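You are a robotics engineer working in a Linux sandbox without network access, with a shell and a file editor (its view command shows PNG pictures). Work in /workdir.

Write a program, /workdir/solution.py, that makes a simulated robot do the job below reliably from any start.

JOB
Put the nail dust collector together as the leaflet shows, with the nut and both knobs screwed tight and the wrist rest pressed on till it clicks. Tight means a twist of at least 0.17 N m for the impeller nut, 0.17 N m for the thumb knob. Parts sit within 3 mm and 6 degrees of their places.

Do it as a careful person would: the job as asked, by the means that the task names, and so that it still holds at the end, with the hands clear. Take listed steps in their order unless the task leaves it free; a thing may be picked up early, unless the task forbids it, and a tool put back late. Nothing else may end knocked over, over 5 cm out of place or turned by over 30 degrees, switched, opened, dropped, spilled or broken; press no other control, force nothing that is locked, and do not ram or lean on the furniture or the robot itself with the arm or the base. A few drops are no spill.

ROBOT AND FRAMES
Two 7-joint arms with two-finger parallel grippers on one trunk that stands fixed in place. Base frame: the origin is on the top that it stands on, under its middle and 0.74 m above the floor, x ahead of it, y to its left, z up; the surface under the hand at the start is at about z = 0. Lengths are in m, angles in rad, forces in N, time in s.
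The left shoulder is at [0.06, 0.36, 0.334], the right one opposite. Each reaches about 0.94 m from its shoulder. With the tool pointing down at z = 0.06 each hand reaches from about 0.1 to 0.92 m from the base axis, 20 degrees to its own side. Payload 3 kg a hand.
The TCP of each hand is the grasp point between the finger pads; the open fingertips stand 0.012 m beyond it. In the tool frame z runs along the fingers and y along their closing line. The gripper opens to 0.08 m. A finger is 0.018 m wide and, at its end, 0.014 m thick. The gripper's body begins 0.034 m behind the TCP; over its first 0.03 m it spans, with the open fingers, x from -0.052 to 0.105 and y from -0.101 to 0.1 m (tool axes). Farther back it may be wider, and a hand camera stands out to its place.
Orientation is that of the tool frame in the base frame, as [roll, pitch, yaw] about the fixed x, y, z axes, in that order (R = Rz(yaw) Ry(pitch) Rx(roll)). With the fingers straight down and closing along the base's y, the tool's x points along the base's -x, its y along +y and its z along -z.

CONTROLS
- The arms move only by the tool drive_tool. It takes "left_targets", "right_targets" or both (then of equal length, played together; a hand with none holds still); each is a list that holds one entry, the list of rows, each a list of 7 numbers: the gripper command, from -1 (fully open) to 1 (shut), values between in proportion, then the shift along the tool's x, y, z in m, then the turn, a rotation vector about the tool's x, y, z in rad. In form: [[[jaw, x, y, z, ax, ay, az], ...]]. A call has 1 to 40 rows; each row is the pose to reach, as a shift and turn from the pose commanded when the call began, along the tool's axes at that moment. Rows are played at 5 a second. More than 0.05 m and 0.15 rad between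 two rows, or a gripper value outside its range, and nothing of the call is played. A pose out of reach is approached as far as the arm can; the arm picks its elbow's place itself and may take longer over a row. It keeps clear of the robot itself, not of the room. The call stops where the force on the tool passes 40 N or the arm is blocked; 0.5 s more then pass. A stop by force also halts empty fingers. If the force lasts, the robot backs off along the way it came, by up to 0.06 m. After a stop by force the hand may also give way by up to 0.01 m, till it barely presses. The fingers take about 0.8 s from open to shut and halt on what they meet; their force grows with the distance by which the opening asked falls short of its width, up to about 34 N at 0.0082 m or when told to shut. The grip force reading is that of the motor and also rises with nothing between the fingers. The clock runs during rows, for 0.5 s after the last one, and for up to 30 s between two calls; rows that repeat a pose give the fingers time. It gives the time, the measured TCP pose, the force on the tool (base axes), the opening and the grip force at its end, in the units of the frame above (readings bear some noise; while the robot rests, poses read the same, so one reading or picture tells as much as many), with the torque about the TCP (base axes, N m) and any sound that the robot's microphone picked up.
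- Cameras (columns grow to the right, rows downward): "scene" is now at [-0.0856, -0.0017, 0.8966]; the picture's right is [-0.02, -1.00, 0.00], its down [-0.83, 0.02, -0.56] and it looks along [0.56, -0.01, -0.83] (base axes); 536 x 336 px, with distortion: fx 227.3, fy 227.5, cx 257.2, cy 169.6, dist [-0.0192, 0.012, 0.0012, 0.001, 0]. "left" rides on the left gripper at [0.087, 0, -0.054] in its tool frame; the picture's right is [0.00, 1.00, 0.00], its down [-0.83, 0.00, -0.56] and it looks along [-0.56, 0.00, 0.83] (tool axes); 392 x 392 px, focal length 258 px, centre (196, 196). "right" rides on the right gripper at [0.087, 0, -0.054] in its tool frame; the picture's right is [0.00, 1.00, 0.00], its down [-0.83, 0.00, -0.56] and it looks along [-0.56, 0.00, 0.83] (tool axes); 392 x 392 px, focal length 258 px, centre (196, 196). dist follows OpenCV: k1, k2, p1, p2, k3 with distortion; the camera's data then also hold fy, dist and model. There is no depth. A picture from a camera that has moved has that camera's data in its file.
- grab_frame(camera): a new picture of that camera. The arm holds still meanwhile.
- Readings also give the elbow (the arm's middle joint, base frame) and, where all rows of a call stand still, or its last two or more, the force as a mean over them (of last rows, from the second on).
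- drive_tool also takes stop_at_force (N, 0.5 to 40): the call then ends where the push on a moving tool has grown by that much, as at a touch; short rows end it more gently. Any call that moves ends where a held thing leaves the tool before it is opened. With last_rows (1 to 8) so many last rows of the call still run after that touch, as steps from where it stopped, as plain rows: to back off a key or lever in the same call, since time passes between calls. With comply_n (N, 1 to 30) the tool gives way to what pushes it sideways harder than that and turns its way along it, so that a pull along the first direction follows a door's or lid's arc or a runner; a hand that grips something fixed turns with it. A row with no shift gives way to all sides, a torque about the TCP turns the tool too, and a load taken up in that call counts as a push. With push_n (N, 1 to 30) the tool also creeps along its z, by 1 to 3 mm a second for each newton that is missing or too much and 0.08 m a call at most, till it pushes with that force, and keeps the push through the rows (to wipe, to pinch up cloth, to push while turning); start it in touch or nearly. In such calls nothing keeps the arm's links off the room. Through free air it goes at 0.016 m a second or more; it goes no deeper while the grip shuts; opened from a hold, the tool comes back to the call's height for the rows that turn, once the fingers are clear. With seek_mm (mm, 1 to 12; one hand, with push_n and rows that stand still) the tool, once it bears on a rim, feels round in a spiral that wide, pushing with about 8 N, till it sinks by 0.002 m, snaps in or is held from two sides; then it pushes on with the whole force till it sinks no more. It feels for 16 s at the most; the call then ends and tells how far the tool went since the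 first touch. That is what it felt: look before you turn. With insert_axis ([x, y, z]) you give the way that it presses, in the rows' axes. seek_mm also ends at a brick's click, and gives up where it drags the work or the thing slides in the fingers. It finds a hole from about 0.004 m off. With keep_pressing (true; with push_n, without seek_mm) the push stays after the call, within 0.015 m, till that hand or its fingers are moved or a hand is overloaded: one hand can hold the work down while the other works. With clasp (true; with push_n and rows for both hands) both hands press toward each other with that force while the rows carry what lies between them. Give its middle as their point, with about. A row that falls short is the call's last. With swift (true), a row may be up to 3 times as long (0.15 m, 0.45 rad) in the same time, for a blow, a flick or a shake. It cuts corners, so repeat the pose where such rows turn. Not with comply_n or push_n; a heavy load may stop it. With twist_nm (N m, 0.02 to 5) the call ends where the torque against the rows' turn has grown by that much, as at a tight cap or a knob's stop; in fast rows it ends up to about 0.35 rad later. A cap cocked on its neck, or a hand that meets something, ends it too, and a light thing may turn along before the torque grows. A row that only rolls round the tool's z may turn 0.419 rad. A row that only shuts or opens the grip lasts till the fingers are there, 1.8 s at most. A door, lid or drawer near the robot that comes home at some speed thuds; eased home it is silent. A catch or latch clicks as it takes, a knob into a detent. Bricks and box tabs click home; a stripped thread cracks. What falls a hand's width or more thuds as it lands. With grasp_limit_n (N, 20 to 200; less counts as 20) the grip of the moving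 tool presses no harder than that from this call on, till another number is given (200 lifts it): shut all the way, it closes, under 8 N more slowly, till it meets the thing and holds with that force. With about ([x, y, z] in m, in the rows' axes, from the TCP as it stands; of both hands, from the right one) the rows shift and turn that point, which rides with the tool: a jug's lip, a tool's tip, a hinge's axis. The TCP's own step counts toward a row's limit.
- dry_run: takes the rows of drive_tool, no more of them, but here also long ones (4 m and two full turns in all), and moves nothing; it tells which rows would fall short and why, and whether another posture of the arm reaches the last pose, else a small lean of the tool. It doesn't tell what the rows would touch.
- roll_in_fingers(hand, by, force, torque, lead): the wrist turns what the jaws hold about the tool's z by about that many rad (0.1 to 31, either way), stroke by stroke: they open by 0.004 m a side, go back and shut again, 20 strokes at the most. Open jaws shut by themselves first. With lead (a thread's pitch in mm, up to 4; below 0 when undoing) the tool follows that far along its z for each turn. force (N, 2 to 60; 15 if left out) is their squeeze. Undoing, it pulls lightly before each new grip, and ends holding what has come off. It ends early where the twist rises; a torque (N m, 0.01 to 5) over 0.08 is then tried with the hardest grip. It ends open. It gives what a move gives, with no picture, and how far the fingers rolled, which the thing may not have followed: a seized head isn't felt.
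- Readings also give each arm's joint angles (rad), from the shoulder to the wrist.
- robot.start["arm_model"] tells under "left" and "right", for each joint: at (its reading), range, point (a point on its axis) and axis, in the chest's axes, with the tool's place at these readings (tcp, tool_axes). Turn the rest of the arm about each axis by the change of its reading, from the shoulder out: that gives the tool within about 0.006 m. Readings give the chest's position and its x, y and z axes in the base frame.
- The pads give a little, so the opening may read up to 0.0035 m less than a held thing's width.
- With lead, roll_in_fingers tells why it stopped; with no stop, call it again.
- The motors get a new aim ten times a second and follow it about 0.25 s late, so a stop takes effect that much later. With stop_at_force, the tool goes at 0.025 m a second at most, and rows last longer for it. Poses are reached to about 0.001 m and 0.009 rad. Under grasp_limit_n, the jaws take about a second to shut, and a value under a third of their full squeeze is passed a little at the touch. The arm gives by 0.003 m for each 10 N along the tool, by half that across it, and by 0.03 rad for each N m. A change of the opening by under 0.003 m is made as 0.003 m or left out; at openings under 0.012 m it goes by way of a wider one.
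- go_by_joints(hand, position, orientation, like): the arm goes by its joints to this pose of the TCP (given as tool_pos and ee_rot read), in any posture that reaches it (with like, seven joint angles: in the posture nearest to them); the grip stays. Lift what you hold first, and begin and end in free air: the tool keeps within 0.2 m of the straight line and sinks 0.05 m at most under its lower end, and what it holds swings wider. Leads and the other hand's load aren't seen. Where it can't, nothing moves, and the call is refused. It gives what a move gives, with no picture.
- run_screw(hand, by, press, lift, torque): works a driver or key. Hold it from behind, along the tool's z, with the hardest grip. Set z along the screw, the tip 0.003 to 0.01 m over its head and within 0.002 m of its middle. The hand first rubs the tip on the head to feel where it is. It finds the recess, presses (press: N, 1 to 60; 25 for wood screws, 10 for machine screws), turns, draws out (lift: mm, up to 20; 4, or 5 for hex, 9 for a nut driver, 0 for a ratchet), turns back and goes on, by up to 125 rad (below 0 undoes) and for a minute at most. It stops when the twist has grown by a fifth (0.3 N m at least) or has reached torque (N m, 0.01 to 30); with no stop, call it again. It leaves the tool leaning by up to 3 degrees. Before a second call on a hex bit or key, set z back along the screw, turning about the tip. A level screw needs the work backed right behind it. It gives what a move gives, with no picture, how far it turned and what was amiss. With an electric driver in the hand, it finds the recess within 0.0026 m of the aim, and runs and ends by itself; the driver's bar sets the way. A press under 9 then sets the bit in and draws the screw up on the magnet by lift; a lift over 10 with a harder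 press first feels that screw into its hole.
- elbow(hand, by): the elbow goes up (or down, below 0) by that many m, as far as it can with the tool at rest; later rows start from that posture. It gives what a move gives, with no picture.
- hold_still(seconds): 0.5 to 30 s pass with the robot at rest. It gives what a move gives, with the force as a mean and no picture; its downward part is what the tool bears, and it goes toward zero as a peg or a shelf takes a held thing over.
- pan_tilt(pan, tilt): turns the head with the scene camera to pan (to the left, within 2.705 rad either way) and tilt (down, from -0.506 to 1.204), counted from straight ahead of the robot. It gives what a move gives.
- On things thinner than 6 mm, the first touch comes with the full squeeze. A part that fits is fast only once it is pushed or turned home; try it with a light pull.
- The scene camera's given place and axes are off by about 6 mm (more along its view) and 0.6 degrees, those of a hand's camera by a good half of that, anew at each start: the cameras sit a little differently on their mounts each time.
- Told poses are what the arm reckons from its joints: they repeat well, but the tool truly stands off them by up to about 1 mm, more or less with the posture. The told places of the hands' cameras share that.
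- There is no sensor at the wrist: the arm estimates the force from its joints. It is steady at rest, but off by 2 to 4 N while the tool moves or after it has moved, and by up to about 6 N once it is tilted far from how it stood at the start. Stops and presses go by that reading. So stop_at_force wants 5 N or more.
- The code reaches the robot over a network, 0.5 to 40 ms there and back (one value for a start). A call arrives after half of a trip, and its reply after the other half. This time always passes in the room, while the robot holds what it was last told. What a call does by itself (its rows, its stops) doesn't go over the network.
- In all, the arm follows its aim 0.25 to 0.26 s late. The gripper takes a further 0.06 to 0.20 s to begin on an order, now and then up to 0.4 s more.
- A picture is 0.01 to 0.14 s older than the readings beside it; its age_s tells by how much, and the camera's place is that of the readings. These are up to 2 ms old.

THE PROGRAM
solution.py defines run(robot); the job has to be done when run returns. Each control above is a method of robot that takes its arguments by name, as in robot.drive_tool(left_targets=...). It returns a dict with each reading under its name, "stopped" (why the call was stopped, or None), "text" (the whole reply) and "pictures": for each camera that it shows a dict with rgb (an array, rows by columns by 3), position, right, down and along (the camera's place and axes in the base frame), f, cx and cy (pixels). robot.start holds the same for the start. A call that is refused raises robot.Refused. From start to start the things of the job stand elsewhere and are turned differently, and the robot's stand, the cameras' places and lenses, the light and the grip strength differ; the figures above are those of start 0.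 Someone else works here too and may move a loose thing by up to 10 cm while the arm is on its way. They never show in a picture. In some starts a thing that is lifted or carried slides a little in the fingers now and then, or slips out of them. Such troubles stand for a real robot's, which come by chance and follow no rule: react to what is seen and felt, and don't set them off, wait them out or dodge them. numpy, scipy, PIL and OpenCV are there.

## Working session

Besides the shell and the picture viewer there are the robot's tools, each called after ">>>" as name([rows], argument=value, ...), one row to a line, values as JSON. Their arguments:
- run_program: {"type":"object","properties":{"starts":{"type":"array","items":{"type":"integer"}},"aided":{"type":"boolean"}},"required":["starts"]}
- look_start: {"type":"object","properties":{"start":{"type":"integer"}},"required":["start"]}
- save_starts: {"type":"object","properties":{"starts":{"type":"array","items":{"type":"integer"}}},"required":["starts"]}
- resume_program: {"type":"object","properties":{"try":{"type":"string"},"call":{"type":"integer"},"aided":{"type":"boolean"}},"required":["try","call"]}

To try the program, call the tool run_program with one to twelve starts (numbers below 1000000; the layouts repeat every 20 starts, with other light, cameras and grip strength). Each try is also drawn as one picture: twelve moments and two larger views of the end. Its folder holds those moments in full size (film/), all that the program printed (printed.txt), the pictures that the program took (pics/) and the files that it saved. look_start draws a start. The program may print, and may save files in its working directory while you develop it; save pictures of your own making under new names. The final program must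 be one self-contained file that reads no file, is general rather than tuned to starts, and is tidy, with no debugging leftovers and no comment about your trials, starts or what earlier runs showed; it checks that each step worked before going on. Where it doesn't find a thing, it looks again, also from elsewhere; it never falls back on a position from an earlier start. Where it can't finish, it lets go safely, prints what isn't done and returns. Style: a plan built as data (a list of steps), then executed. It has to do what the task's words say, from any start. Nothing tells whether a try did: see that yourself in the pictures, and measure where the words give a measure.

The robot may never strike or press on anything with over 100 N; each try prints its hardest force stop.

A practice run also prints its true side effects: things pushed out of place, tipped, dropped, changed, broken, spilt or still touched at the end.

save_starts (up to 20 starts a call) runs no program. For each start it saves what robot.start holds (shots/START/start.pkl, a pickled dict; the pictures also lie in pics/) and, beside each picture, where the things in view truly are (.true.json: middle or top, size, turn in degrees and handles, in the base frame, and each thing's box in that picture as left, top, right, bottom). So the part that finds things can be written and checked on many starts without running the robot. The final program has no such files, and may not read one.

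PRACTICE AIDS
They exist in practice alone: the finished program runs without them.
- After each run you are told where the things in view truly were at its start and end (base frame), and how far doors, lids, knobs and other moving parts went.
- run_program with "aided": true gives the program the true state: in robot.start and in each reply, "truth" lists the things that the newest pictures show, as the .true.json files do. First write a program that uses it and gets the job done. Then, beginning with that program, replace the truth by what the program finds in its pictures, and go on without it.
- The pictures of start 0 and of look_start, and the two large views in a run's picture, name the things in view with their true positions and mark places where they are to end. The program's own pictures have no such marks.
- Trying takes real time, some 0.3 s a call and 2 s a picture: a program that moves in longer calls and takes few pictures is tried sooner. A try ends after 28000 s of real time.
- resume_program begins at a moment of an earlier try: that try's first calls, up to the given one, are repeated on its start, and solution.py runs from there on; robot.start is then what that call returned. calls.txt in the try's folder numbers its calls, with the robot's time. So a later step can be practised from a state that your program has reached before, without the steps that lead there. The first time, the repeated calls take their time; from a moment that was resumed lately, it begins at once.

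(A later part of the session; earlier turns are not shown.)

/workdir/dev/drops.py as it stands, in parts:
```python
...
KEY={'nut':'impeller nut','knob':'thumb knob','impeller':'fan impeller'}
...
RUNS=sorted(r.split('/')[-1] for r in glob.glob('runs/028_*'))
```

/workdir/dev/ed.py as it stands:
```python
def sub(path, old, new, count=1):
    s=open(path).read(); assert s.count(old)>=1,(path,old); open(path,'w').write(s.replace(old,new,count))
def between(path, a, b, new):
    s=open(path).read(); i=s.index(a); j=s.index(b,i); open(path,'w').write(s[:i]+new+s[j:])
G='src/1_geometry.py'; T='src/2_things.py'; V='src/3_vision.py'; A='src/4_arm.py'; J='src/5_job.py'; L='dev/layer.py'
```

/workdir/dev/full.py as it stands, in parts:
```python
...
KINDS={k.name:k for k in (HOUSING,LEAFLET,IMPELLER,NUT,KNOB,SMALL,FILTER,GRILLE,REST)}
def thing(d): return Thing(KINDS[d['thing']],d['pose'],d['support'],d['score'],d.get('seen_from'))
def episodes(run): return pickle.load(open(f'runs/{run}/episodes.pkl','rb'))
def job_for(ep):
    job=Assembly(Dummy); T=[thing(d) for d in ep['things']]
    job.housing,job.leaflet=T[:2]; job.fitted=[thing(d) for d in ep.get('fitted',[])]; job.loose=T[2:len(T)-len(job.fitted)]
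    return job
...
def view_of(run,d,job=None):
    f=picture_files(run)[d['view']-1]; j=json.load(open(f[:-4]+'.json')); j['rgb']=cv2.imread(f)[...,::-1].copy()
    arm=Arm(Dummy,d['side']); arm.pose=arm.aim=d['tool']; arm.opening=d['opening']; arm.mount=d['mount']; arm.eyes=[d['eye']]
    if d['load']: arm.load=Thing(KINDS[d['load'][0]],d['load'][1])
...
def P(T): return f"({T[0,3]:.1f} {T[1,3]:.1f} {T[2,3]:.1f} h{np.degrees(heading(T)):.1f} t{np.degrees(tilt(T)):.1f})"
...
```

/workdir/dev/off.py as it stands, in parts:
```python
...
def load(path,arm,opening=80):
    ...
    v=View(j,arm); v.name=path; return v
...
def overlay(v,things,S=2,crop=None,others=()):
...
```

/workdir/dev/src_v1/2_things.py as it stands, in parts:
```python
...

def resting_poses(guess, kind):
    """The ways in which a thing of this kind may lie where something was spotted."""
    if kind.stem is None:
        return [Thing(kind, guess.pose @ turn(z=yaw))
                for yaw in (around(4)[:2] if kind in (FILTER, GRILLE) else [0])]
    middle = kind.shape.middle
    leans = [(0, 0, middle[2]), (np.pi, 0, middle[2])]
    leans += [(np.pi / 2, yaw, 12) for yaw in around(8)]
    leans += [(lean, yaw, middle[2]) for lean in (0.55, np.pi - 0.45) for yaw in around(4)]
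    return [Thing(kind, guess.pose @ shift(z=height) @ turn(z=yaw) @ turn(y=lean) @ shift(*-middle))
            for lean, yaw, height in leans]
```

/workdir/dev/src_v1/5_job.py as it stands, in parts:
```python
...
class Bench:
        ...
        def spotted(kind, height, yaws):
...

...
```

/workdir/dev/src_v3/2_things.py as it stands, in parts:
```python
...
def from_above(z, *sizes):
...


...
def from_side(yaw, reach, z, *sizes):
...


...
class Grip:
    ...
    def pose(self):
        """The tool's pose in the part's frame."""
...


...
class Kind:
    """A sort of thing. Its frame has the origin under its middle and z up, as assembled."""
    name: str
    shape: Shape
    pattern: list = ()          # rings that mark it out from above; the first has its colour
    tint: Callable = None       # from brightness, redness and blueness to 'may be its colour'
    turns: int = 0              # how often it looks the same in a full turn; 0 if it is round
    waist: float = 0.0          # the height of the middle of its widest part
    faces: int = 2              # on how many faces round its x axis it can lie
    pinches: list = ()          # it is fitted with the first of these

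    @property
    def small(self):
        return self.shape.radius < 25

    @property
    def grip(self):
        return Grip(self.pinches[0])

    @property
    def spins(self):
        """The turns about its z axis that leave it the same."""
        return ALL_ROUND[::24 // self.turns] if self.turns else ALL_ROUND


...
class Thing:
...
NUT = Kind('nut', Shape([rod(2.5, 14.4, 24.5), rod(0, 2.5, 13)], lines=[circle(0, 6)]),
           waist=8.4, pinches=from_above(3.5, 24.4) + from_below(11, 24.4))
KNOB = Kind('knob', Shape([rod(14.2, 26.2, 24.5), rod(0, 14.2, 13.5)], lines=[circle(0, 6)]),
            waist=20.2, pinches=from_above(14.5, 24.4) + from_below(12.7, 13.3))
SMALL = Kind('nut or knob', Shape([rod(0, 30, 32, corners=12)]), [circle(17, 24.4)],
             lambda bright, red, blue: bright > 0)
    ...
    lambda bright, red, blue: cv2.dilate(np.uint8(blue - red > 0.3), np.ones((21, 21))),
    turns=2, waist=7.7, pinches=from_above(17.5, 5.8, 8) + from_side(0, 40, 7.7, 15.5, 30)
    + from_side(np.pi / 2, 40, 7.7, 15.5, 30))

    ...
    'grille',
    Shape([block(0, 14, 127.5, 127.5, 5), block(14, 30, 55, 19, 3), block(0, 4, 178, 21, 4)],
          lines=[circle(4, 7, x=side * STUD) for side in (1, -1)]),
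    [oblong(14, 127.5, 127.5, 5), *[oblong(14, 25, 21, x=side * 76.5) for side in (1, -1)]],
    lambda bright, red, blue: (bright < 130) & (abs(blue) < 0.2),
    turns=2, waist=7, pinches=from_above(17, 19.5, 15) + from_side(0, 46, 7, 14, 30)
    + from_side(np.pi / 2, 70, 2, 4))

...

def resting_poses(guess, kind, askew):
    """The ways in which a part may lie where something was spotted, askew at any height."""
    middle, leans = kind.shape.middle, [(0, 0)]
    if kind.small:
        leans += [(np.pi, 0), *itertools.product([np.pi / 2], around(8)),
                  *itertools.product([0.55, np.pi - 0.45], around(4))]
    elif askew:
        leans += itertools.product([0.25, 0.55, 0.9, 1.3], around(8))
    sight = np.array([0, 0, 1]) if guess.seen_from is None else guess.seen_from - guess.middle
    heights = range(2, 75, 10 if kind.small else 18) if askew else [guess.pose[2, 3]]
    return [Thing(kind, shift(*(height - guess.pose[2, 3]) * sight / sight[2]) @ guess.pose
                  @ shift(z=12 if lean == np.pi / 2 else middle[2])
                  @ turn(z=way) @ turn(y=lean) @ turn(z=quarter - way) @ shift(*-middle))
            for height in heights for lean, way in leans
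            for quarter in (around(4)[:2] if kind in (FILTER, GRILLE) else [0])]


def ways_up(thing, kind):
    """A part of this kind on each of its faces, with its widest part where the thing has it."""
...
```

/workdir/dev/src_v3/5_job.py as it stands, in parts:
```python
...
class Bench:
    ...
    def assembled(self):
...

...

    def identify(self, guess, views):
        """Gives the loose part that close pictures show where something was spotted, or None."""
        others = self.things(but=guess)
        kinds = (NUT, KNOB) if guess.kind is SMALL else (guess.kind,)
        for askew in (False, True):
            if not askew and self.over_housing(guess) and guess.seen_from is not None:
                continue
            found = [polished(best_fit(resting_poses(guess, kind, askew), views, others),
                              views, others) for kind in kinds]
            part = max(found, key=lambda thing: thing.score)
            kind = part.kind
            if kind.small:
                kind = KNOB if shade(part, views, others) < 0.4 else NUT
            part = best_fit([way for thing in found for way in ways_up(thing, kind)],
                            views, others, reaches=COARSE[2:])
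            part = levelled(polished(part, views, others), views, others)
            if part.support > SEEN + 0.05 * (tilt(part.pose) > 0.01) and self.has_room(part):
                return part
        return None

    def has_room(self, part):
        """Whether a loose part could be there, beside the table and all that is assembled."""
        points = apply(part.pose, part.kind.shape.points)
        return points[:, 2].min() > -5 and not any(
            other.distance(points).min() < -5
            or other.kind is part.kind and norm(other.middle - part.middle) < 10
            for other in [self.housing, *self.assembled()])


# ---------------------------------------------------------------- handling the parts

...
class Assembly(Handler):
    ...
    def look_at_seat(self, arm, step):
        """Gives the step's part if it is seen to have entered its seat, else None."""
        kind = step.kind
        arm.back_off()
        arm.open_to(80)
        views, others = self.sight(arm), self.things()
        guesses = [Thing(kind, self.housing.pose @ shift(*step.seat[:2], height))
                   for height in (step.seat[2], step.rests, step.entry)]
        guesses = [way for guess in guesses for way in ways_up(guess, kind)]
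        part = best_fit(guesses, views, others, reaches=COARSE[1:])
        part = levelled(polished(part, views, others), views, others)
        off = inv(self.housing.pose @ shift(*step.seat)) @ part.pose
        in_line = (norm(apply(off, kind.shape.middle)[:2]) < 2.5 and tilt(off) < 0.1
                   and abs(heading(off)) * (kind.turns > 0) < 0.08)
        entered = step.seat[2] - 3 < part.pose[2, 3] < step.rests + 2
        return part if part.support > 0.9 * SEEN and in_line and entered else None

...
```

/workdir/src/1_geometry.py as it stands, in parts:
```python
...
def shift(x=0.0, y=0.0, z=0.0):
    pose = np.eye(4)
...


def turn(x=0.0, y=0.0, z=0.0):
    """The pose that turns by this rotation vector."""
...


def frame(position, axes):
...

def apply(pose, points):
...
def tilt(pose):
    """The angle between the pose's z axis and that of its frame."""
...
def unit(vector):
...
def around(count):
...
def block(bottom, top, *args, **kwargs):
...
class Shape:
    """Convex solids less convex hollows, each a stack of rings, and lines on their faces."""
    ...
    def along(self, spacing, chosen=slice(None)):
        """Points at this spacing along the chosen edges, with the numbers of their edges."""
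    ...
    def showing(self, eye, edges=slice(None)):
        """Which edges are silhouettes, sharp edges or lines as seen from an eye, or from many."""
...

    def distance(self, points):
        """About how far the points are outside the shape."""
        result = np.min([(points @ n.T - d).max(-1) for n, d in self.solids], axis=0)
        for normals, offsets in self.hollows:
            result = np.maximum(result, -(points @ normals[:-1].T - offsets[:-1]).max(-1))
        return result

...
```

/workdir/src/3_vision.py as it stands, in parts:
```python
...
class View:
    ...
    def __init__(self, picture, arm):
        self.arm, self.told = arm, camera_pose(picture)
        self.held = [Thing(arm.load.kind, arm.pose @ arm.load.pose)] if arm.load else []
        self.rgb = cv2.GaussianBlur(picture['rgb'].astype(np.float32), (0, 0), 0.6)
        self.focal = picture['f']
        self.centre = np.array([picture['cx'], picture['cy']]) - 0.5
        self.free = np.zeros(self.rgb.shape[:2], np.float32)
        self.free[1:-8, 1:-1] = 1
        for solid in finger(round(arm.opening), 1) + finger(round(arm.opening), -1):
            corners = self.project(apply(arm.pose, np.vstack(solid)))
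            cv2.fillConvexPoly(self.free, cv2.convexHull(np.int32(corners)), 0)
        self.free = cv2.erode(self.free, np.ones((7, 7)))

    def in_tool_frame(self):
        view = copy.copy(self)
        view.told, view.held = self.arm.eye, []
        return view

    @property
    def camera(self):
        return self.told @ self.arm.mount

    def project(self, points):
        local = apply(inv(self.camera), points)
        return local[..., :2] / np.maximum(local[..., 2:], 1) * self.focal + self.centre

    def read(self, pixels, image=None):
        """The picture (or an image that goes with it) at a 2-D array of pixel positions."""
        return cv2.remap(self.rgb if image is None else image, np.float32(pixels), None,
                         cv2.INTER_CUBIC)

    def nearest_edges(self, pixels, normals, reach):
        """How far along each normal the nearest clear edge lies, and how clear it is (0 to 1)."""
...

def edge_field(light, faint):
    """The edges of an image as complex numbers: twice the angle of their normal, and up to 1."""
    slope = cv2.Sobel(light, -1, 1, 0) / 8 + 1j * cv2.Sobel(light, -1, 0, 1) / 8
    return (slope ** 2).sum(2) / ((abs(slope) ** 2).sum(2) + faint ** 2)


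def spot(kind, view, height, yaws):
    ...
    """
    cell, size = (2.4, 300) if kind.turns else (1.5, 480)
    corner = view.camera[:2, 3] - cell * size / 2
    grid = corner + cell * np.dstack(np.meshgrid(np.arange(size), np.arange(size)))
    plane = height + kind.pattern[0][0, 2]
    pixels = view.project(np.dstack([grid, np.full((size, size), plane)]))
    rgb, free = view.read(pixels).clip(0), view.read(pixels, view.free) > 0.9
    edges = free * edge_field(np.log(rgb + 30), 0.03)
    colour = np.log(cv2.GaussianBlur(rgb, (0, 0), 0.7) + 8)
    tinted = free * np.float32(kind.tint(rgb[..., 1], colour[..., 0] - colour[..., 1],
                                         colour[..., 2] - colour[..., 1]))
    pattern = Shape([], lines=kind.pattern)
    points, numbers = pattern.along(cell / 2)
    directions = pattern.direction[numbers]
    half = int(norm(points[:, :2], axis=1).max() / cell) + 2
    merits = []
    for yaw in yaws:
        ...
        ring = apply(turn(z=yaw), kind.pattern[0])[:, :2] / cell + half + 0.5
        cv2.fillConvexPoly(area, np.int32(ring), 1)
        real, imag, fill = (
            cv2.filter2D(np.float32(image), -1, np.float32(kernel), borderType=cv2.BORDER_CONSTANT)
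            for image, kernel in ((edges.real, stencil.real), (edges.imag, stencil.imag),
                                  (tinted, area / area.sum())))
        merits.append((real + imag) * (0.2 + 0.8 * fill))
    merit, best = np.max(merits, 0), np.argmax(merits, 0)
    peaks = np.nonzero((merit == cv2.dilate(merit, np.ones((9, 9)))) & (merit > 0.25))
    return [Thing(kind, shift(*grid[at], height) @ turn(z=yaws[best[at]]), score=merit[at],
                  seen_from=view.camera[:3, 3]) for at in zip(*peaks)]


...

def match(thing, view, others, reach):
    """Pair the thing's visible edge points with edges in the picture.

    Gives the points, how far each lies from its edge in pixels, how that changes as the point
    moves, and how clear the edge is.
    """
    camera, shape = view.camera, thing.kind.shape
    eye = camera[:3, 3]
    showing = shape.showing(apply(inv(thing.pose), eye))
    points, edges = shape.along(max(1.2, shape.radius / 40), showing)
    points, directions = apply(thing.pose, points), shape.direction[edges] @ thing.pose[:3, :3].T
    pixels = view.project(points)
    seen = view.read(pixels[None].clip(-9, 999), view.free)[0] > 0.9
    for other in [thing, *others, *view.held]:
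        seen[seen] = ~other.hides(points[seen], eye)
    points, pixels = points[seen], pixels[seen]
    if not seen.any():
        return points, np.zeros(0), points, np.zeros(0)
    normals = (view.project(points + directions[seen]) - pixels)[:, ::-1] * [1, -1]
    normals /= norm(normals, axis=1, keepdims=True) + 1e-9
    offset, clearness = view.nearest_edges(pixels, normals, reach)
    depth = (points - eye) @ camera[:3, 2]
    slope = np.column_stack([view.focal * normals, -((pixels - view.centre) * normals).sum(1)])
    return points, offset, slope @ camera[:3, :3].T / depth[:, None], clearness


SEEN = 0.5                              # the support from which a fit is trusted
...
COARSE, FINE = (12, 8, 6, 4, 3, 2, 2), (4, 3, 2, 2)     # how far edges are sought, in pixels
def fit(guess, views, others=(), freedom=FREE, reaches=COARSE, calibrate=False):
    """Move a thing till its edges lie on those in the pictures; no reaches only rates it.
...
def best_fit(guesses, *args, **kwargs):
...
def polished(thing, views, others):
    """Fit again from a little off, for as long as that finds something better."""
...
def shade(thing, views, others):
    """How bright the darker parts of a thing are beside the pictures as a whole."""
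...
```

View /workdir/sv/m.png

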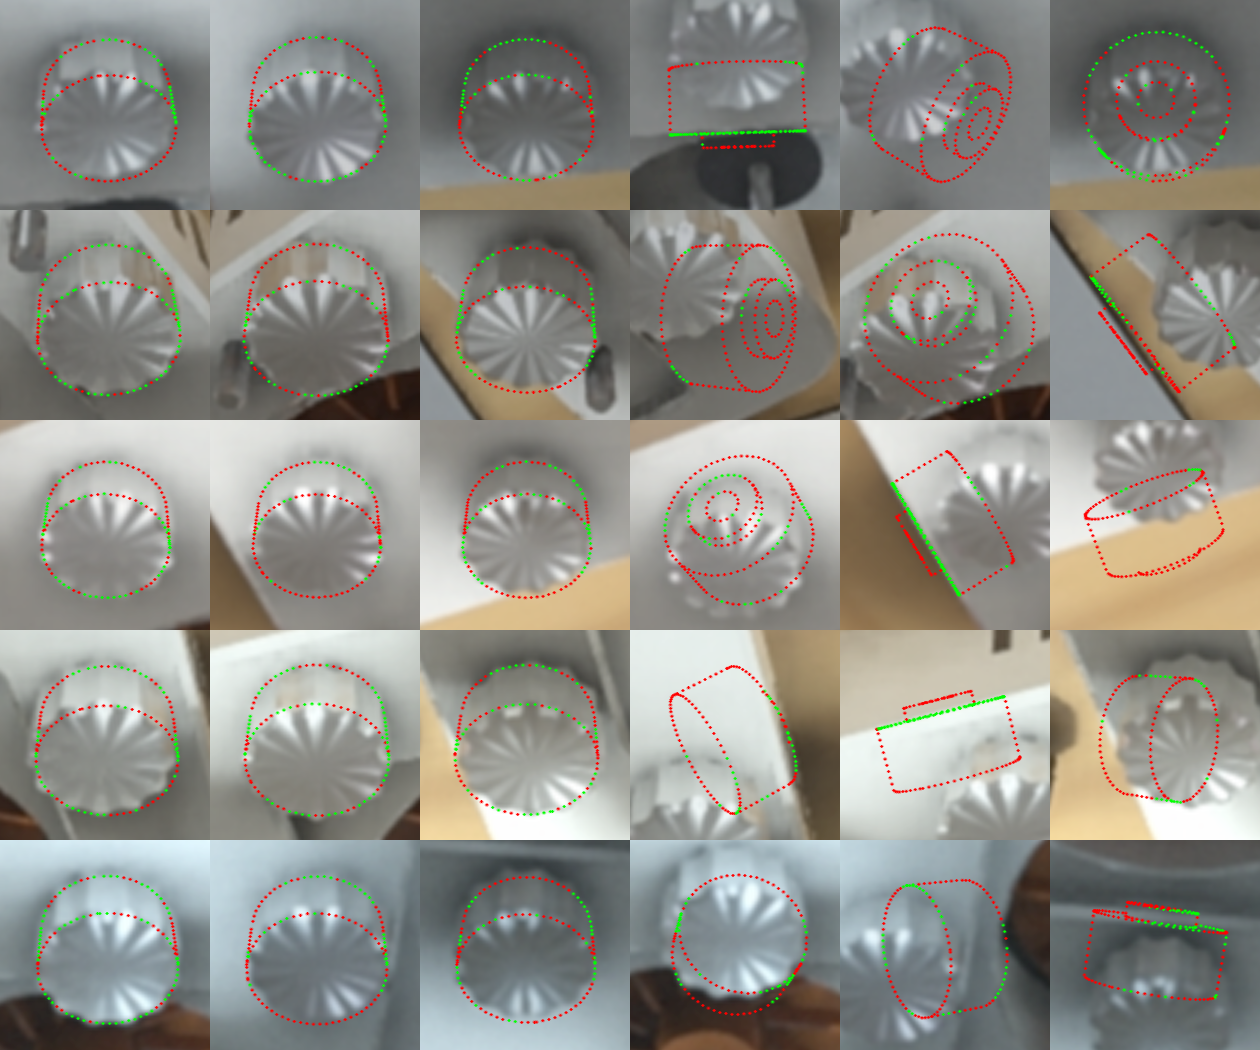

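```bash
cd /workdir && python3 - <<'E'
exec(open('dev/ed.py').read())
s=open(T).read(); i=s.index('def resting_poses'); open(T,'w').write(s[:i]+'''def upright_poses(guess, kind):
    """A part standing level where something was spotted, at any height along the line of sight."""
    climb = guess.sight / guess.sight[2]
    return [Thing(kind, shift(*(height - guess.pose[2, 3]) * climb) @ guess.pose)
            for height in range(2, 75, 8)]


def look_alikes(thing, kind):
    """A part of this kind, lying any way that has its widest part where the thing has it."""
    waist = thing.pose @ shift(z=thing.kind.waist)
    return [Thing(kind, waist @ turn(z=quarter) @ turn(x=angle) @ shift(z=-kind.waist))
            for quarter in around(4)[:1 + kind.square] for angle in around(kind.faces)]
''')
sub(T, '''    faces: int = 2              # on how many faces round its x axis it can lie
''', '''    faces: int = 2              # on how many faces round its x axis it can lie
    square: bool = False        # whether it looks much the same after a quarter turn
''')
sub(T, "turns=2, waist=7.7, pinches=from_above(17.5, 5.8, 8) + from_side(0, 40, 7.7, 15.5, 30)\n    + from_side", "turns=2, waist=7.7, square=True,\n    pinches=from_above(17.5, 5.8, 8) + from_side(0, 40, 7.7, 15.5, 30)\n    + from_side")
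sub(T, "turns=2, waist=7, pinches=from_above(17, 19.5, 15) + from_side(0, 46, 7, 14, 30)\n    + from_side(np.pi / 2, 70, 2, 4))", "turns=2, waist=7, square=True,\n    pinches=from_above(17, 19.5, 15) + from_side(0, 46, 7, 14, 30) + from_side(np.pi / 2, 70, 2, 4))")
sub(T, '''    def distance(self, points):
        return self.kind''', '''    @property
    def sight(self):
        """The direction from which it was spotted."""
        return np.array([0, 0, 1]) if self.seen_from is None else unit(self.seen_from - self.middle)

    def distance(self, points):
        return self.kind''')
sub(V, '''def match(thing, view''', '''def spot_changes(kind, view, earlier):
    """Where a patch of a part's size looks different from an earlier picture of the same view."""
    def traits(rgb):
        light = np.log(rgb + 30)
        grain = abs(light - blurred(light, 1.5)).mean(2)
        return blurred(np.dstack([light - np.median(light, (0, 1)), 3 * grain]), 2)

    now, was = traits(view.rgb), traits(earlier.rgb)
    change = np.maximum(now - cv2.dilate(was, None), cv2.erode(was, None) - now).clip(0)
    share = blurred(view.free * np.tanh(norm(change, axis=2) / 0.18) ** 2, 0.3 * kind.shape.radius)
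    eye, things = view.camera[:3, 3], []
    for row, column in peaks(share, 15, 0.05):
        ray = view.camera[:3, :3] @ [*([column, row] - view.centre), view.focal]
        middle = eye + ray * (45 - eye[2]) / ray[2]
        things.append(Thing(kind, shift(*middle - kind.shape.middle), score=share[row, column],
                            seen_from=eye))
    return things


def search(guess, kind, views, dice):
    """Likely poses of a part near where something was spotted, whichever way it lies.

    Random poses climb toward agreement with the pictures' edges, which are blurred at first;
    as the pictures get sharper, only the better poses go on.
    """
    shape, count = kind.shape, 6000
    points, edges = shape.along(shape.length.sum() / 160)
    strokes = np.float32(np.vstack([points, points + shape.direction[edges]]) - shape.middle)

    def merit(axes, middles):
        total = 0
        for view, field in zip(views, fields):
            camera, away = view.camera[:3, :3], middles - view.camera[:3, 3]
            local = np.float32(camera.T @ axes) @ strokes.T + np.float32(away @ camera)[..., None]
            pixels = (local[:, 0] + 1j * local[:, 1]) * view.focal / np.maximum(local[:, 2], 1)
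            at, ahead = np.split(pixels, 2, axis=1)
            found = view.read(np.dstack([at.real, at.imag]) + view.centre, field)
            normals = -(ahead - at) ** 2 / (abs(ahead - at) ** 2 + 1e-6)
            agreement = (found * np.dstack([normals.real, normals.imag, -0.15 + 0 * at.real])).sum(2)
            eyes = shape.middle - (away[:, None] @ axes)[:, 0]
            total = total + (agreement * shape.showing(eyes, edges)).sum(1)
        return total

    axes = Rotation.random(count, dice).as_matrix()
    middles = (guess.middle + dice.normal(0, 2 + 0.15 * shape.radius, (count, 3))
               + dice.normal(0, 20, (count, 1)) * guess.sight)
    for blur, count in ((10, 1000), (6, 400), (3.5, 100), (2, 30)):
        blur *= 0.4 if kind.small else 1
        fields = [edge_field(blurred(np.log(view.rgb + 30), blur), 0.07 / blur) for view in views]
        fields = [np.float32(np.dstack([field.real, field.imag, view.free]) * view.free[..., None])
                  for field, view in zip(fields, views)]
        best = np.argsort(-merit(axes, middles))[:count]
        axes, middles = axes[best], middles[best]
        merits = merit(axes, middles)
        for _ in range(36):
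            slide, sweep = dice.normal(0, blur / 2, (2, count, 3)) * (dice.random((2, count, 3)) < 0.6)
            tried = Rotation.from_rotvec(1.4 * sweep / shape.radius).as_matrix() @ axes
            tried_merits = merit(tried, middles + slide)
            better = tried_merits > merits
            axes[better], merits[better] = tried[better], tried_merits[better]
            middles[better] += slide[better]
    return [Thing(kind, frame(middles[index], axes[index]) @ shift(*-shape.middle))
            for index in np.argsort(-merits)[:10]]


def match(thing, view''')
sub(V, '''def edge_field(light, faint):''', '''def blurred(image, pixels):
    return cv2.GaussianBlur(image, (0, 0), pixels)


def peaks(image, window, least):
    """The rows and columns of the local maxima that exceed a value."""
    return zip(*np.nonzero((image == cv2.dilate(image, np.ones((window, window)))) & (image > least)))


def edge_field(light, faint):''')
sub(V, "cv2.GaussianBlur(picture['rgb'].astype(np.float32), (0, 0), 0.6)", "blurred(np.float32(picture['rgb']), 0.6)")
sub(V, "cv2.GaussianBlur(rgb, (0, 0), 0.7)", "blurred(rgb, 0.7)")
sub(V, '''    peaks = np.nonzero((merit == cv2.dilate(merit, np.ones((9, 9)))) & (merit > 0.25))
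''', '')
sub(V, "for at in zip(*peaks)]", "for at in peaks(merit, 9, 0.25)]")
between(J, '''        others = self.things(but=guess)
        kinds = (NUT, KNOB)''', '''    def has_room''', '''        others, found = self.things(but=guess), []
        for kind in (NUT, KNOB) if guess.kind is SMALL else (guess.kind,):
            for guesses in (upright_poses(guess, kind), search(guess, kind, views, self.dice)):
                found.append(polished(best_fit(guesses, views, others), views, others))
        part = max(found, key=lambda thing: (self.has_room(thing), thing.score))
        kind = part.kind
        if kind.small:
            kind = KNOB if shade(part, views, others) < 0.4 else NUT
        part = best_fit([way for thing in found for way in look_alikes(thing, kind)],
                        views, others, reaches=COARSE[2:])
        part = levelled(polished(part, views, others), views, others)
        needed = SEEN + (0.05 if tilt(part.pose) > 0.01 else -0.05)
        return part if part.support > needed and self.has_room(part) else None

''')
sub(J, 'ways_up(guess, kind)', 'look_alikes(guess, kind)')
E
cat > dev/e5.py <<'E'
"""identify on all logged close looks, against the truth"""
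exec(open('dev/drops.py').read())
part_no,parts=int(sys.argv[1]),int(sys.argv[2]); only=sys.argv[3] if len(sys.argv)>3 else ''
dice=np.random.default_rng(1); out=[]; n=0
for run in RUNS:
    for e in episodes(run):
        if e['name'] not in('seeded','identify'): continue
        n+=1
        if n%parts!=part_no or (only and not eval(only)): continue
        job=job_for(e)
        if e['name']=='seeded':
            k=KINDS[e['result']['thing']]; k=SMALL if k.small else k; D=e['close']
            g=Thing(k,shift(*1000*np.array(e['truth']['centre'])+dice.normal(0,[2+.07*k.shape.radius]*2+[12])-k.shape.middle))
        else: g=thing(e['args'][0]); D=e['args'][1]
        V=[view_of(run,d) for d in D]; t0=time.time()
        keep=[]; hr=job.has_room; job.has_room=lambda p:(keep.append(p),hr(p))[1]
        lv=levelled; last=[]
        def levelled(*a): last.append(lv(*a)); return last[-1]
        r=job.identify(g,V); levelled=lv; p=last[-1]
        keys=('impeller nut','thumb knob') if g.kind is SMALL else (KEY.get(g.kind.name,g.kind.name),)
        T=[t for d in D for t in d['truth'] or [] if any(k in t['name'] for k in keys) and 'board' not in t['name']]
        d=lambda t,x:norm(1000*np.array(t['centre'])-x.middle); dxy=lambda t,x:norm((1000*np.array(t['centre'])-x.middle)[:2])
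        right=any(d(t,p)<3.5 and KEY.get(p.kind.name,p.kind.name) in t['name'] and abs(t['tilt']-np.degrees(tilt(p.pose)))<10 and (not p.kind.turns or abs((np.degrees(np.arctan2(p.pose[1,0],p.pose[0,0]))-t['yaw']+90)%180-90)<8) for t in T)
        there=min([dxy(t,g) for t in T],default=999)<12+0.25*g.kind.shape.radius
        tag='ok' if r and right else 'WRONG' if r else 'low' if right else 'MISS' if there else 'none'
        t=min(T,key=lambda t:dxy(t,g)) if T else None
        print(tag,run[9:],e['call'],e['name'][0],p.kind.name,P(p.pose),f'{p.support:.2f}',hr(p),'old',e.get('result') and round(e['result']['support'],2),t and (t['name'][-4:],(1000*np.array(t['centre'])-p.middle).round(),t['tilt'],t['yaw']),f'{time.time()-t0:.0f}s',flush=True)
E
export OMP_NUM_THREADS=1 OPENBLAS_NUM_THREADS=1; (timeout 560 python3 dev/e5.py 0 4 > sv/a0.txt 2>&1 & timeout 560 python3 dev/e5.py 1 4 > sv/a1.txt 2>&1; wait); cat sv/a[01].txt | cut -d' ' -f1 | sort | uniq -c; cat sv/a[01].txt | grep -v "^ok\|^none"; cat sv/a[01].txt | awk '{print $NF}' | sort | uniq -c | tr '\n' ' '
```

```text
      4 MISS
      2 WRONG
      1 low
     17 none
     93 ok
MISS 24 774 i nut (613.5 -20.4 24.0 h-8.2 t74.1) 0.78 False old None (' nut', array([-30.,  -9.,  42.]), 0, -107.0) 8s
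MISS 31 696 i nut (458.2 161.2 17.9 h142.6 t171.2) 0.45 True old 0.65 (' nut', array([0., 2., 1.]), 86, 29.0) 10s
MISS 24 784 i nut (608.4 -20.9 13.2 h-104.1 t68.1) 0.83 False old None (' nut', array([-25.,  -8.,  52.]), 0, -107.0) 9s
low 30 949 s grille (407.8 164.6 38.9 h-108.8 t27.6) 0.72 False old 0.72 ('ille', array([ 0., -1.,  1.]), 27, 69.0) 11s
MISS 30 1268 s knob (423.1 -98.3 -19.6 h-41.1 t97.4) 0.38 False old 0.27 ('knob', array([12., -5., 33.]), 90, -176.0) 12s
WRONG 35 586 i nut (666.2 230.8 12.7 h10.3 t117.8) 0.60 True old None (' nut', array([ -66., -410.,   59.]), 0, 29.0) 9s
WRONG 35 639 i knob (505.3 -157.7 8.7 h0.8 t0.0) 0.70 True old 0.7 (' nut', array([ 95., -15.,  46.]), 0, 29.0) 9s
     38 10s       8 11s       4 12s       1 13s       1 14s       1 16s       1 17s       1 19s       4 6s       9 7s      17 8s      32 9s 
```

```bash
cd /workdir && python3 - <<'E'
exec(open('dev/ed.py').read())
between(T,'def upright_poses','def look_alikes','''def resting_poses(guess, kind):
    """A part standing at any height where something was spotted, or a small one lying there."""
    climb, middle = guess.sight / guess.sight[2], kind.shape.middle
    poses = [shift(*(height - guess.pose[2, 3]) * climb) @ guess.pose for height in range(2, 75, 8)]
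    if kind.small:
        leans = [(np.pi, 0), *itertools.product([np.pi / 2], around(8)),
                 *itertools.product([0.55, np.pi - 0.45], around(4))]
        poses += [guess.pose @ shift(z=12 if lean == np.pi / 2 else middle[2]) @ turn(z=way)
                  @ turn(y=lean) @ shift(*-middle) for lean, way in leans]
    return [Thing(kind, pose) for pose in poses]


''')
sub(T,"Shape([block(0, 14, 127.5, 127.5, 5), block(14, 30, 55, 19, 3), block(0, 4, 178, 21, 4)],","Shape([block(0, 14, 127.5, 127.5, 5), block(14, 30, 55, 19, 3),\n           *[block(0, 4, 30, 21, 4, x=side * 74) for side in (1, -1)]],")
between(J, '''        others, found = self.things(but=guess), []''', '''# ---------------------------------------------------------------- handling''', '''        others, fitted = self.things(but=guess), self.assembled()

        def has_room(part):
            points = apply(part.pose, [*part.kind.shape.points, [0, 0, part.kind.waist]])
            return (points[:, 2].min() > -5
                    and all(other.kind is SMALL or other.distance(points).min() > -6
                            for other in others)
                    and all(other.kind is not part.kind or norm(other.middle - part.middle) > 10
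                            for other in fitted))

        def best(guesses, reaches):
            fits = [fit(guess, views, others, reaches=reaches) for guess in guesses]
            return polished(max(fits, key=lambda thing: (has_room(thing), thing.score)), views, others)

        found = [best(guesses, COARSE)
                 for kind in ((NUT, KNOB) if guess.kind is SMALL else (guess.kind,))
                 for guesses in (resting_poses(guess, kind), search(guess, kind, views, self.dice))]
        part = max(found, key=lambda thing: (has_room(thing), thing.score))
        kind = part.kind
        if kind.small:
            kind = KNOB if shade(part, views, others) < 0.4 else NUT
        part = best([way for thing in found for way in look_alikes(thing, kind)], COARSE[2:])
        part = levelled(part, views, others)
        needed = SEEN + (0.05 if tilt(part.pose) > 0.01 else -0.05)
        return part if part.support > needed and has_room(part) else None


''')
sub(J,'''    def identify(self, guess, views):''','''    def identify(self, guess, views):''')
s=open('dev/e5.py').read()
s=s.replace("        keep=[]; hr=job.has_room; job.has_room=lambda p:(keep.append(p),hr(p))[1]\n","").replace(",hr(p),",",")
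open('dev/e5.py','w').write(s)
E
export OMP_NUM_THREADS=1 OPENBLAS_NUM_THREADS=1; nohup python3 dev/e5.py 0 2 > sv/a0.txt 2>&1 & nohup python3 dev/e5.py 1 2 > sv/a1.txt 2>&1 & 
cd /workdir; cat > dev/e6.py <<'E'
exec(open('dev/drops.py').read())
rows=[]
for run,call,name in eval(sys.argv[1]):
    e=[e for e in episodes(run) if e['call']==call and e['name']==name][0]
    D=e['close'] if name=='seeded' else e['args'][1]; V=[view_of(run,d) for d in D]; job=job_for(e)
    r=[thing(e['result'])] if e.get('result') else []
    rows.append(np.hstack([overlay(v,r,1) for v in V]))
cv2.imwrite('sv/m.png',np.vstack(rows))
E
python3 dev/e6.py "[('028_start30',1268,'seeded'),('028_start30',1183,'identify'),('028_start38',1538,'seeded')]" 2>&1 | tail -1; python3 dev/lg.py 028_start30 1170 1184 steps
```

```text
IndexError: list index out of range
1182 1539 -> identify knob(303.6 -85.1 12.3 h167.7 t89.6) sup0.72 sc186.33
1182 1539 move_clear right knob(303.6 -85.1 12.3 h167.7 t89.6) sup0.72 sc186.33
```

```bash
cd /workdir && python3 dev/e6.py "[('028_start30',1268,'seeded'),('028_start30',1182,'identify'),('028_start38',1538,'seeded')]" 2>&1 | tail -1; grep "RESULT truth" runs/028_start30/log.txt | tail -1 | cut -c1-200; python3 - <<'E'
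import pickle
e=[e for e in pickle.load(open('/workdir/runs/028_start30/episodes.pkl','rb')) if e['call']==1182 and e['name']=='identify'][0]
print([ (t['centre'],t['tilt']) for v in e['args'][1] for t in v['truth'] if 'knob' in t['name']])
E
```

```text
[1246 1624.7] RESULT truth knob [435. -90.  12.] -176.0 90 spotted [(array([ 50., -28.,   6.]), 0.38), (array([-19.,  54.,  53.]), 0.64)]
[([0.435, -0.09, 0.012], 90), ([0.317, -0.088, 0.012], 90), ([0.435, -0.09, 0.012], 90), ([0.317, -0.088, 0.012], 90), ([0.435, -0.09, 0.012], 90), ([0.317, -0.088, 0.012], 90)]
```

View /workdir/sv/m.png

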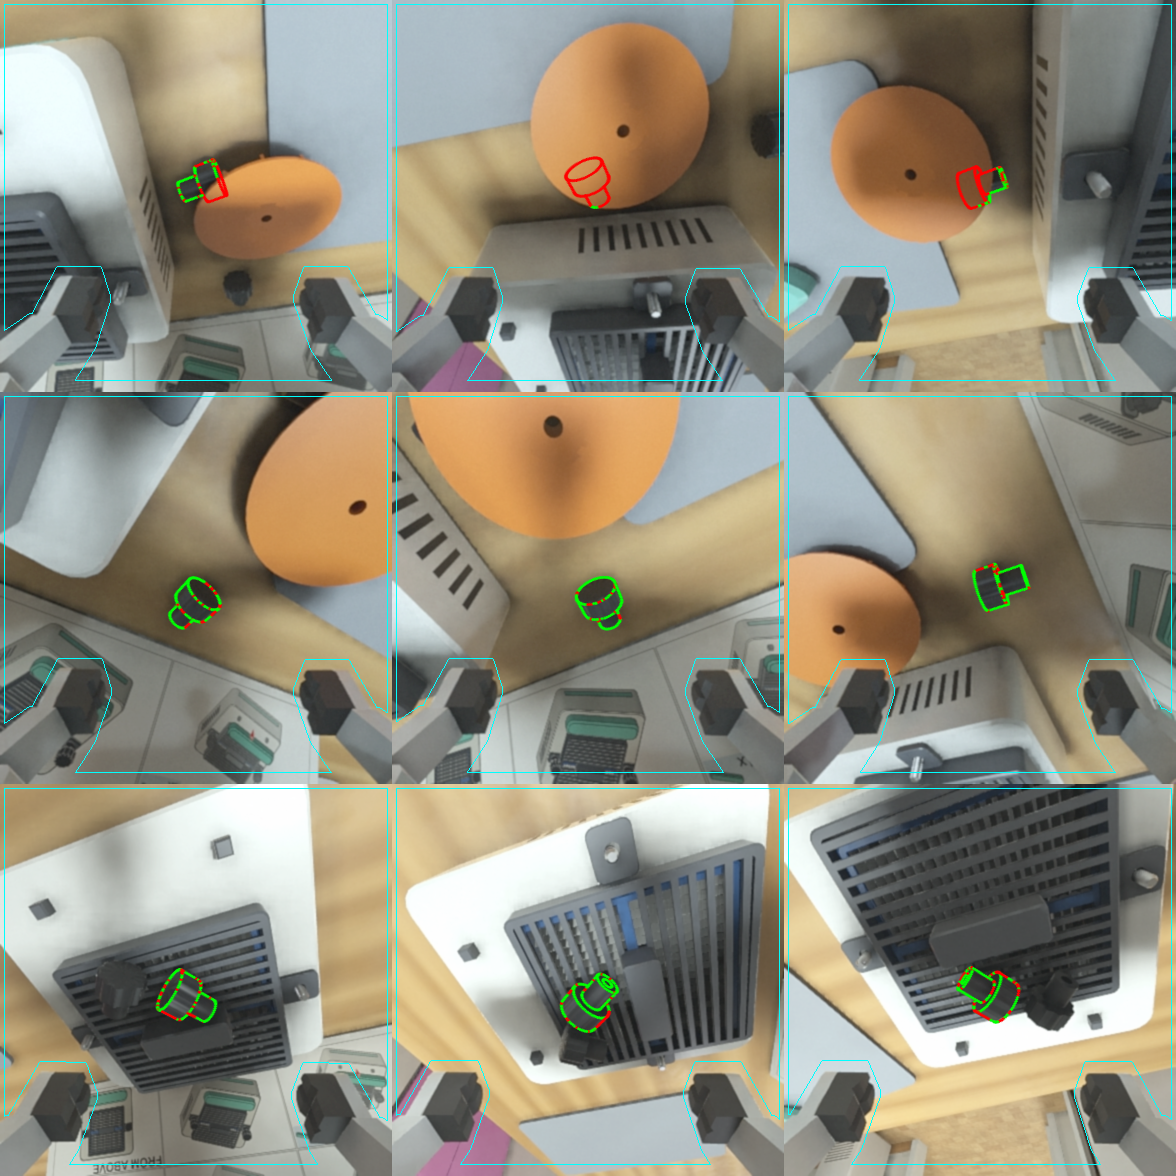

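```bash
cd /workdir && p() { python3 dev/lg.py $1 $2 $3 full | grep -v "best\|shade\|survey\|measure_h" | cut -c1-${4:-170}; echo; }; p 028_start36 1408 1421 | grep -v " l n[23] F"; p 028_start39 762 792 | grep "SETB\|TOUCH\|ident\|stand\|fit \[" ; grep -n "SETBACK.*\(fell short\|no clear\)" runs/028*/log.txt | cut -c1-140;  cat sv/a[01].txt | cut -d' ' -f1 | sort | uniq -c
```

```text
1408 1918 l n1 F (528.3 39.3 115.0 h-83.2 t0.1) f[-1.2 1.8 -1.2] m[-0.27 -0.11 -0.11] w18.4 e37
1409 1920 l n18 F (528.5 39.4 107.4 h-83.1 t0.1) f[-2.2 0.6 -1.1] m[-0.27 0.0 0.0] w18.4 e38 stopped in row 9 (left): TOUCH
1410 1920 -> check_load 279 -0.5 (0.1 0.0 37.9 h0.0 t0.0) sup0.51 trueoff [ 3.5 -0.  -5.5]
1411 1921 l n2  (527.9 39.5 117.0 h-83.1 t0.2) f[-0.6 0.5 -5.0] m[-0.2 0.08 -0.14] w18.4 e37
1412 1922 l n1 F (527.4 37.3 116.5 h-83.2 t0.2) f[-0.1 1.6 -4.3] m[-0.29 0.05 0.01] w18.4 e37
1413 1922 l n1 F (527.5 37.3 114.8 h-83.2 t0.2) f[-0.3 1.8 -3.4] m[-0.39 -0.04 0.04] w18.4 e37
1414 1923 l n1 F (527.5 37.3 114.7 h-83.2 t0.1) f[-0.5 1.8 -3.5] m[-0.4 -0.05 0.04] w18.4 e37
1415 1925 l n18 F (526.6 36.1 106.5 h-83.2 t0.2) f[-0.4 -0.4 -3.9] m[-0.1 -0.05 -0.03] w18.4 e39 stopped in row 9 (left): TOUCH
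1416 1925 -> check_load 280 +0.0 (0.1 0.0 37.9 h0.0 t0.0) sup0.51 trueoff [ 3.9 -0.1 -5.4]
1417 1927 l n2  (526.8 37.1 116.4 h-83.2 t0.4) f[-0.4 0.4 -4.0] m[-0.06 0.02 0.05] w18.4 e37
1418 1927 l n1 F (527.7 37.8 115.9 h-83.2 t0.3) f[-0.1 0.1 -3.5] m[-0.1 0.11 0.16] w18.4 e37
1419 1928 l n1 F (527.7 38.0 114.6 h-83.2 t0.3) f[-0.6 0.4 -2.8] m[-0.14 0.02 0.17] w18.4 e37
1420 1929 l n1 F (527.8 36.5 114.1 h-83.2 t0.3) f[-0.1 0.8 -2.7] m[-0.24 -0.06 0.02] w18.4 e38
1421 1933 l n17 F (527.9 35.8 92.4 h-83.3 t0.2) f[-0.2 -0.6 -0.7] m[0.11 0.22 0.03] w18.4 e40 stopped in row 17 (left): TOUCH
1421 1933 SETBACK the grille missed its seat
1421 1933 let_go

767 1040 stand_up left
772 1047 l n21 F (453.9 182.0 45.9 h-89.8 t15.0) f[1.5 -0.2 2.5] m[0.02 0.46 0.15] w5.2 e47 stopped in row 11 (left): TOUCH
785 1061 identify filter(453.3 183.0 0.0 h-90.0 t0.0) sup0.00 sc0.00
785 1061 fit [145, 146, 147] filter(453.9 182.3 14.5 h0.5 t0.0) sup0.68 sc629.85 truth [([0.453, 0.183, 0.03], -90.0, 0)]
785 1061 -> identify filter(453.9 182.3 14.5 h0.5 t0.0) sup0.68 sc629.85
789 1070 fit [145, 146, 147, 148] filter(453.9 182.2 14.4 h0.6 t0.0) sup0.68 sc826.84 truth [([0.453, 0.183, 0.03], -90.0, 0)]
789 1070 fit [148] filter(453.9 182.2 14.4 h0.6 t0.0) sup0.69 sc205.01 truth [([0.453, 0.183, 0.03], -90.0, 0)]
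792 1074 l n3 F (454.9 181.6 56.6 h-179.7 t0.3) f[1.0 -0.2 2.7] m[-0.11 0.17 -0.1] w18.1 e82 stopped in row 3 (left): TOUCH
792 1074 SETBACK the fingers met something on their way to the filter
     10 ok
```

```bash
cd /workdir; ls; ls src dev; wc -l src/*; cat sv/a[01].txt | cut -d' ' -f1 | sort | uniq -c; cat sv/a[01].txt | grep -v "^ok\|^none"; ps aux | grep e5.py | head
```

```text
__pycache__
dev
pics
runs
shots
solution.py
src
start0
sv
dev:
build.sh
cases.pkl
cases.py
crops.py
cs.py
d1.py
d10.py
d11.py
d12.py
d13.py
d2.py
d3.py
d4.py
d5.py
d6.py
d7.py
d8.py
d9.py
drops.py
e1.py
e2.py
e3.py
e4.py
e5.py
e6.py
ed.py
full.py
geo.py
inject.py
last_solution.py
layer.py
lg.py
m1.py
m2.py
mont.py
off.py
resume.py
search.py
sm.sh
sm2.py
src_v1
src_v2
src_v21
src_v3
t1.py
t2.py
tumble.py
x1.py
x2.py
x3.py
x4.py
x5.py
x6.py
x7.py
x8.py
x9.py
xlib.py

src:
1_geometry.py
2_things.py
3_vision.py
4_arm.py
5_job.py
  172 src/1_geometry.py
  217 src/2_things.py
  295 src/3_vision.py
  208 src/4_arm.py
  687 src/5_job.py
 1579 total
      1 MISS
      3 none
     38 ok
MISS 24 784 i nut (575.8 -28.2 70.1 h175.7 t51.0) 0.41 old None (' nut', array([-4., -1., -7.]), 0, -107.0) 11s
agent     3992  0.0  0.0   4320  2652 ?        S    22:43   0:00 grep e5.py
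```

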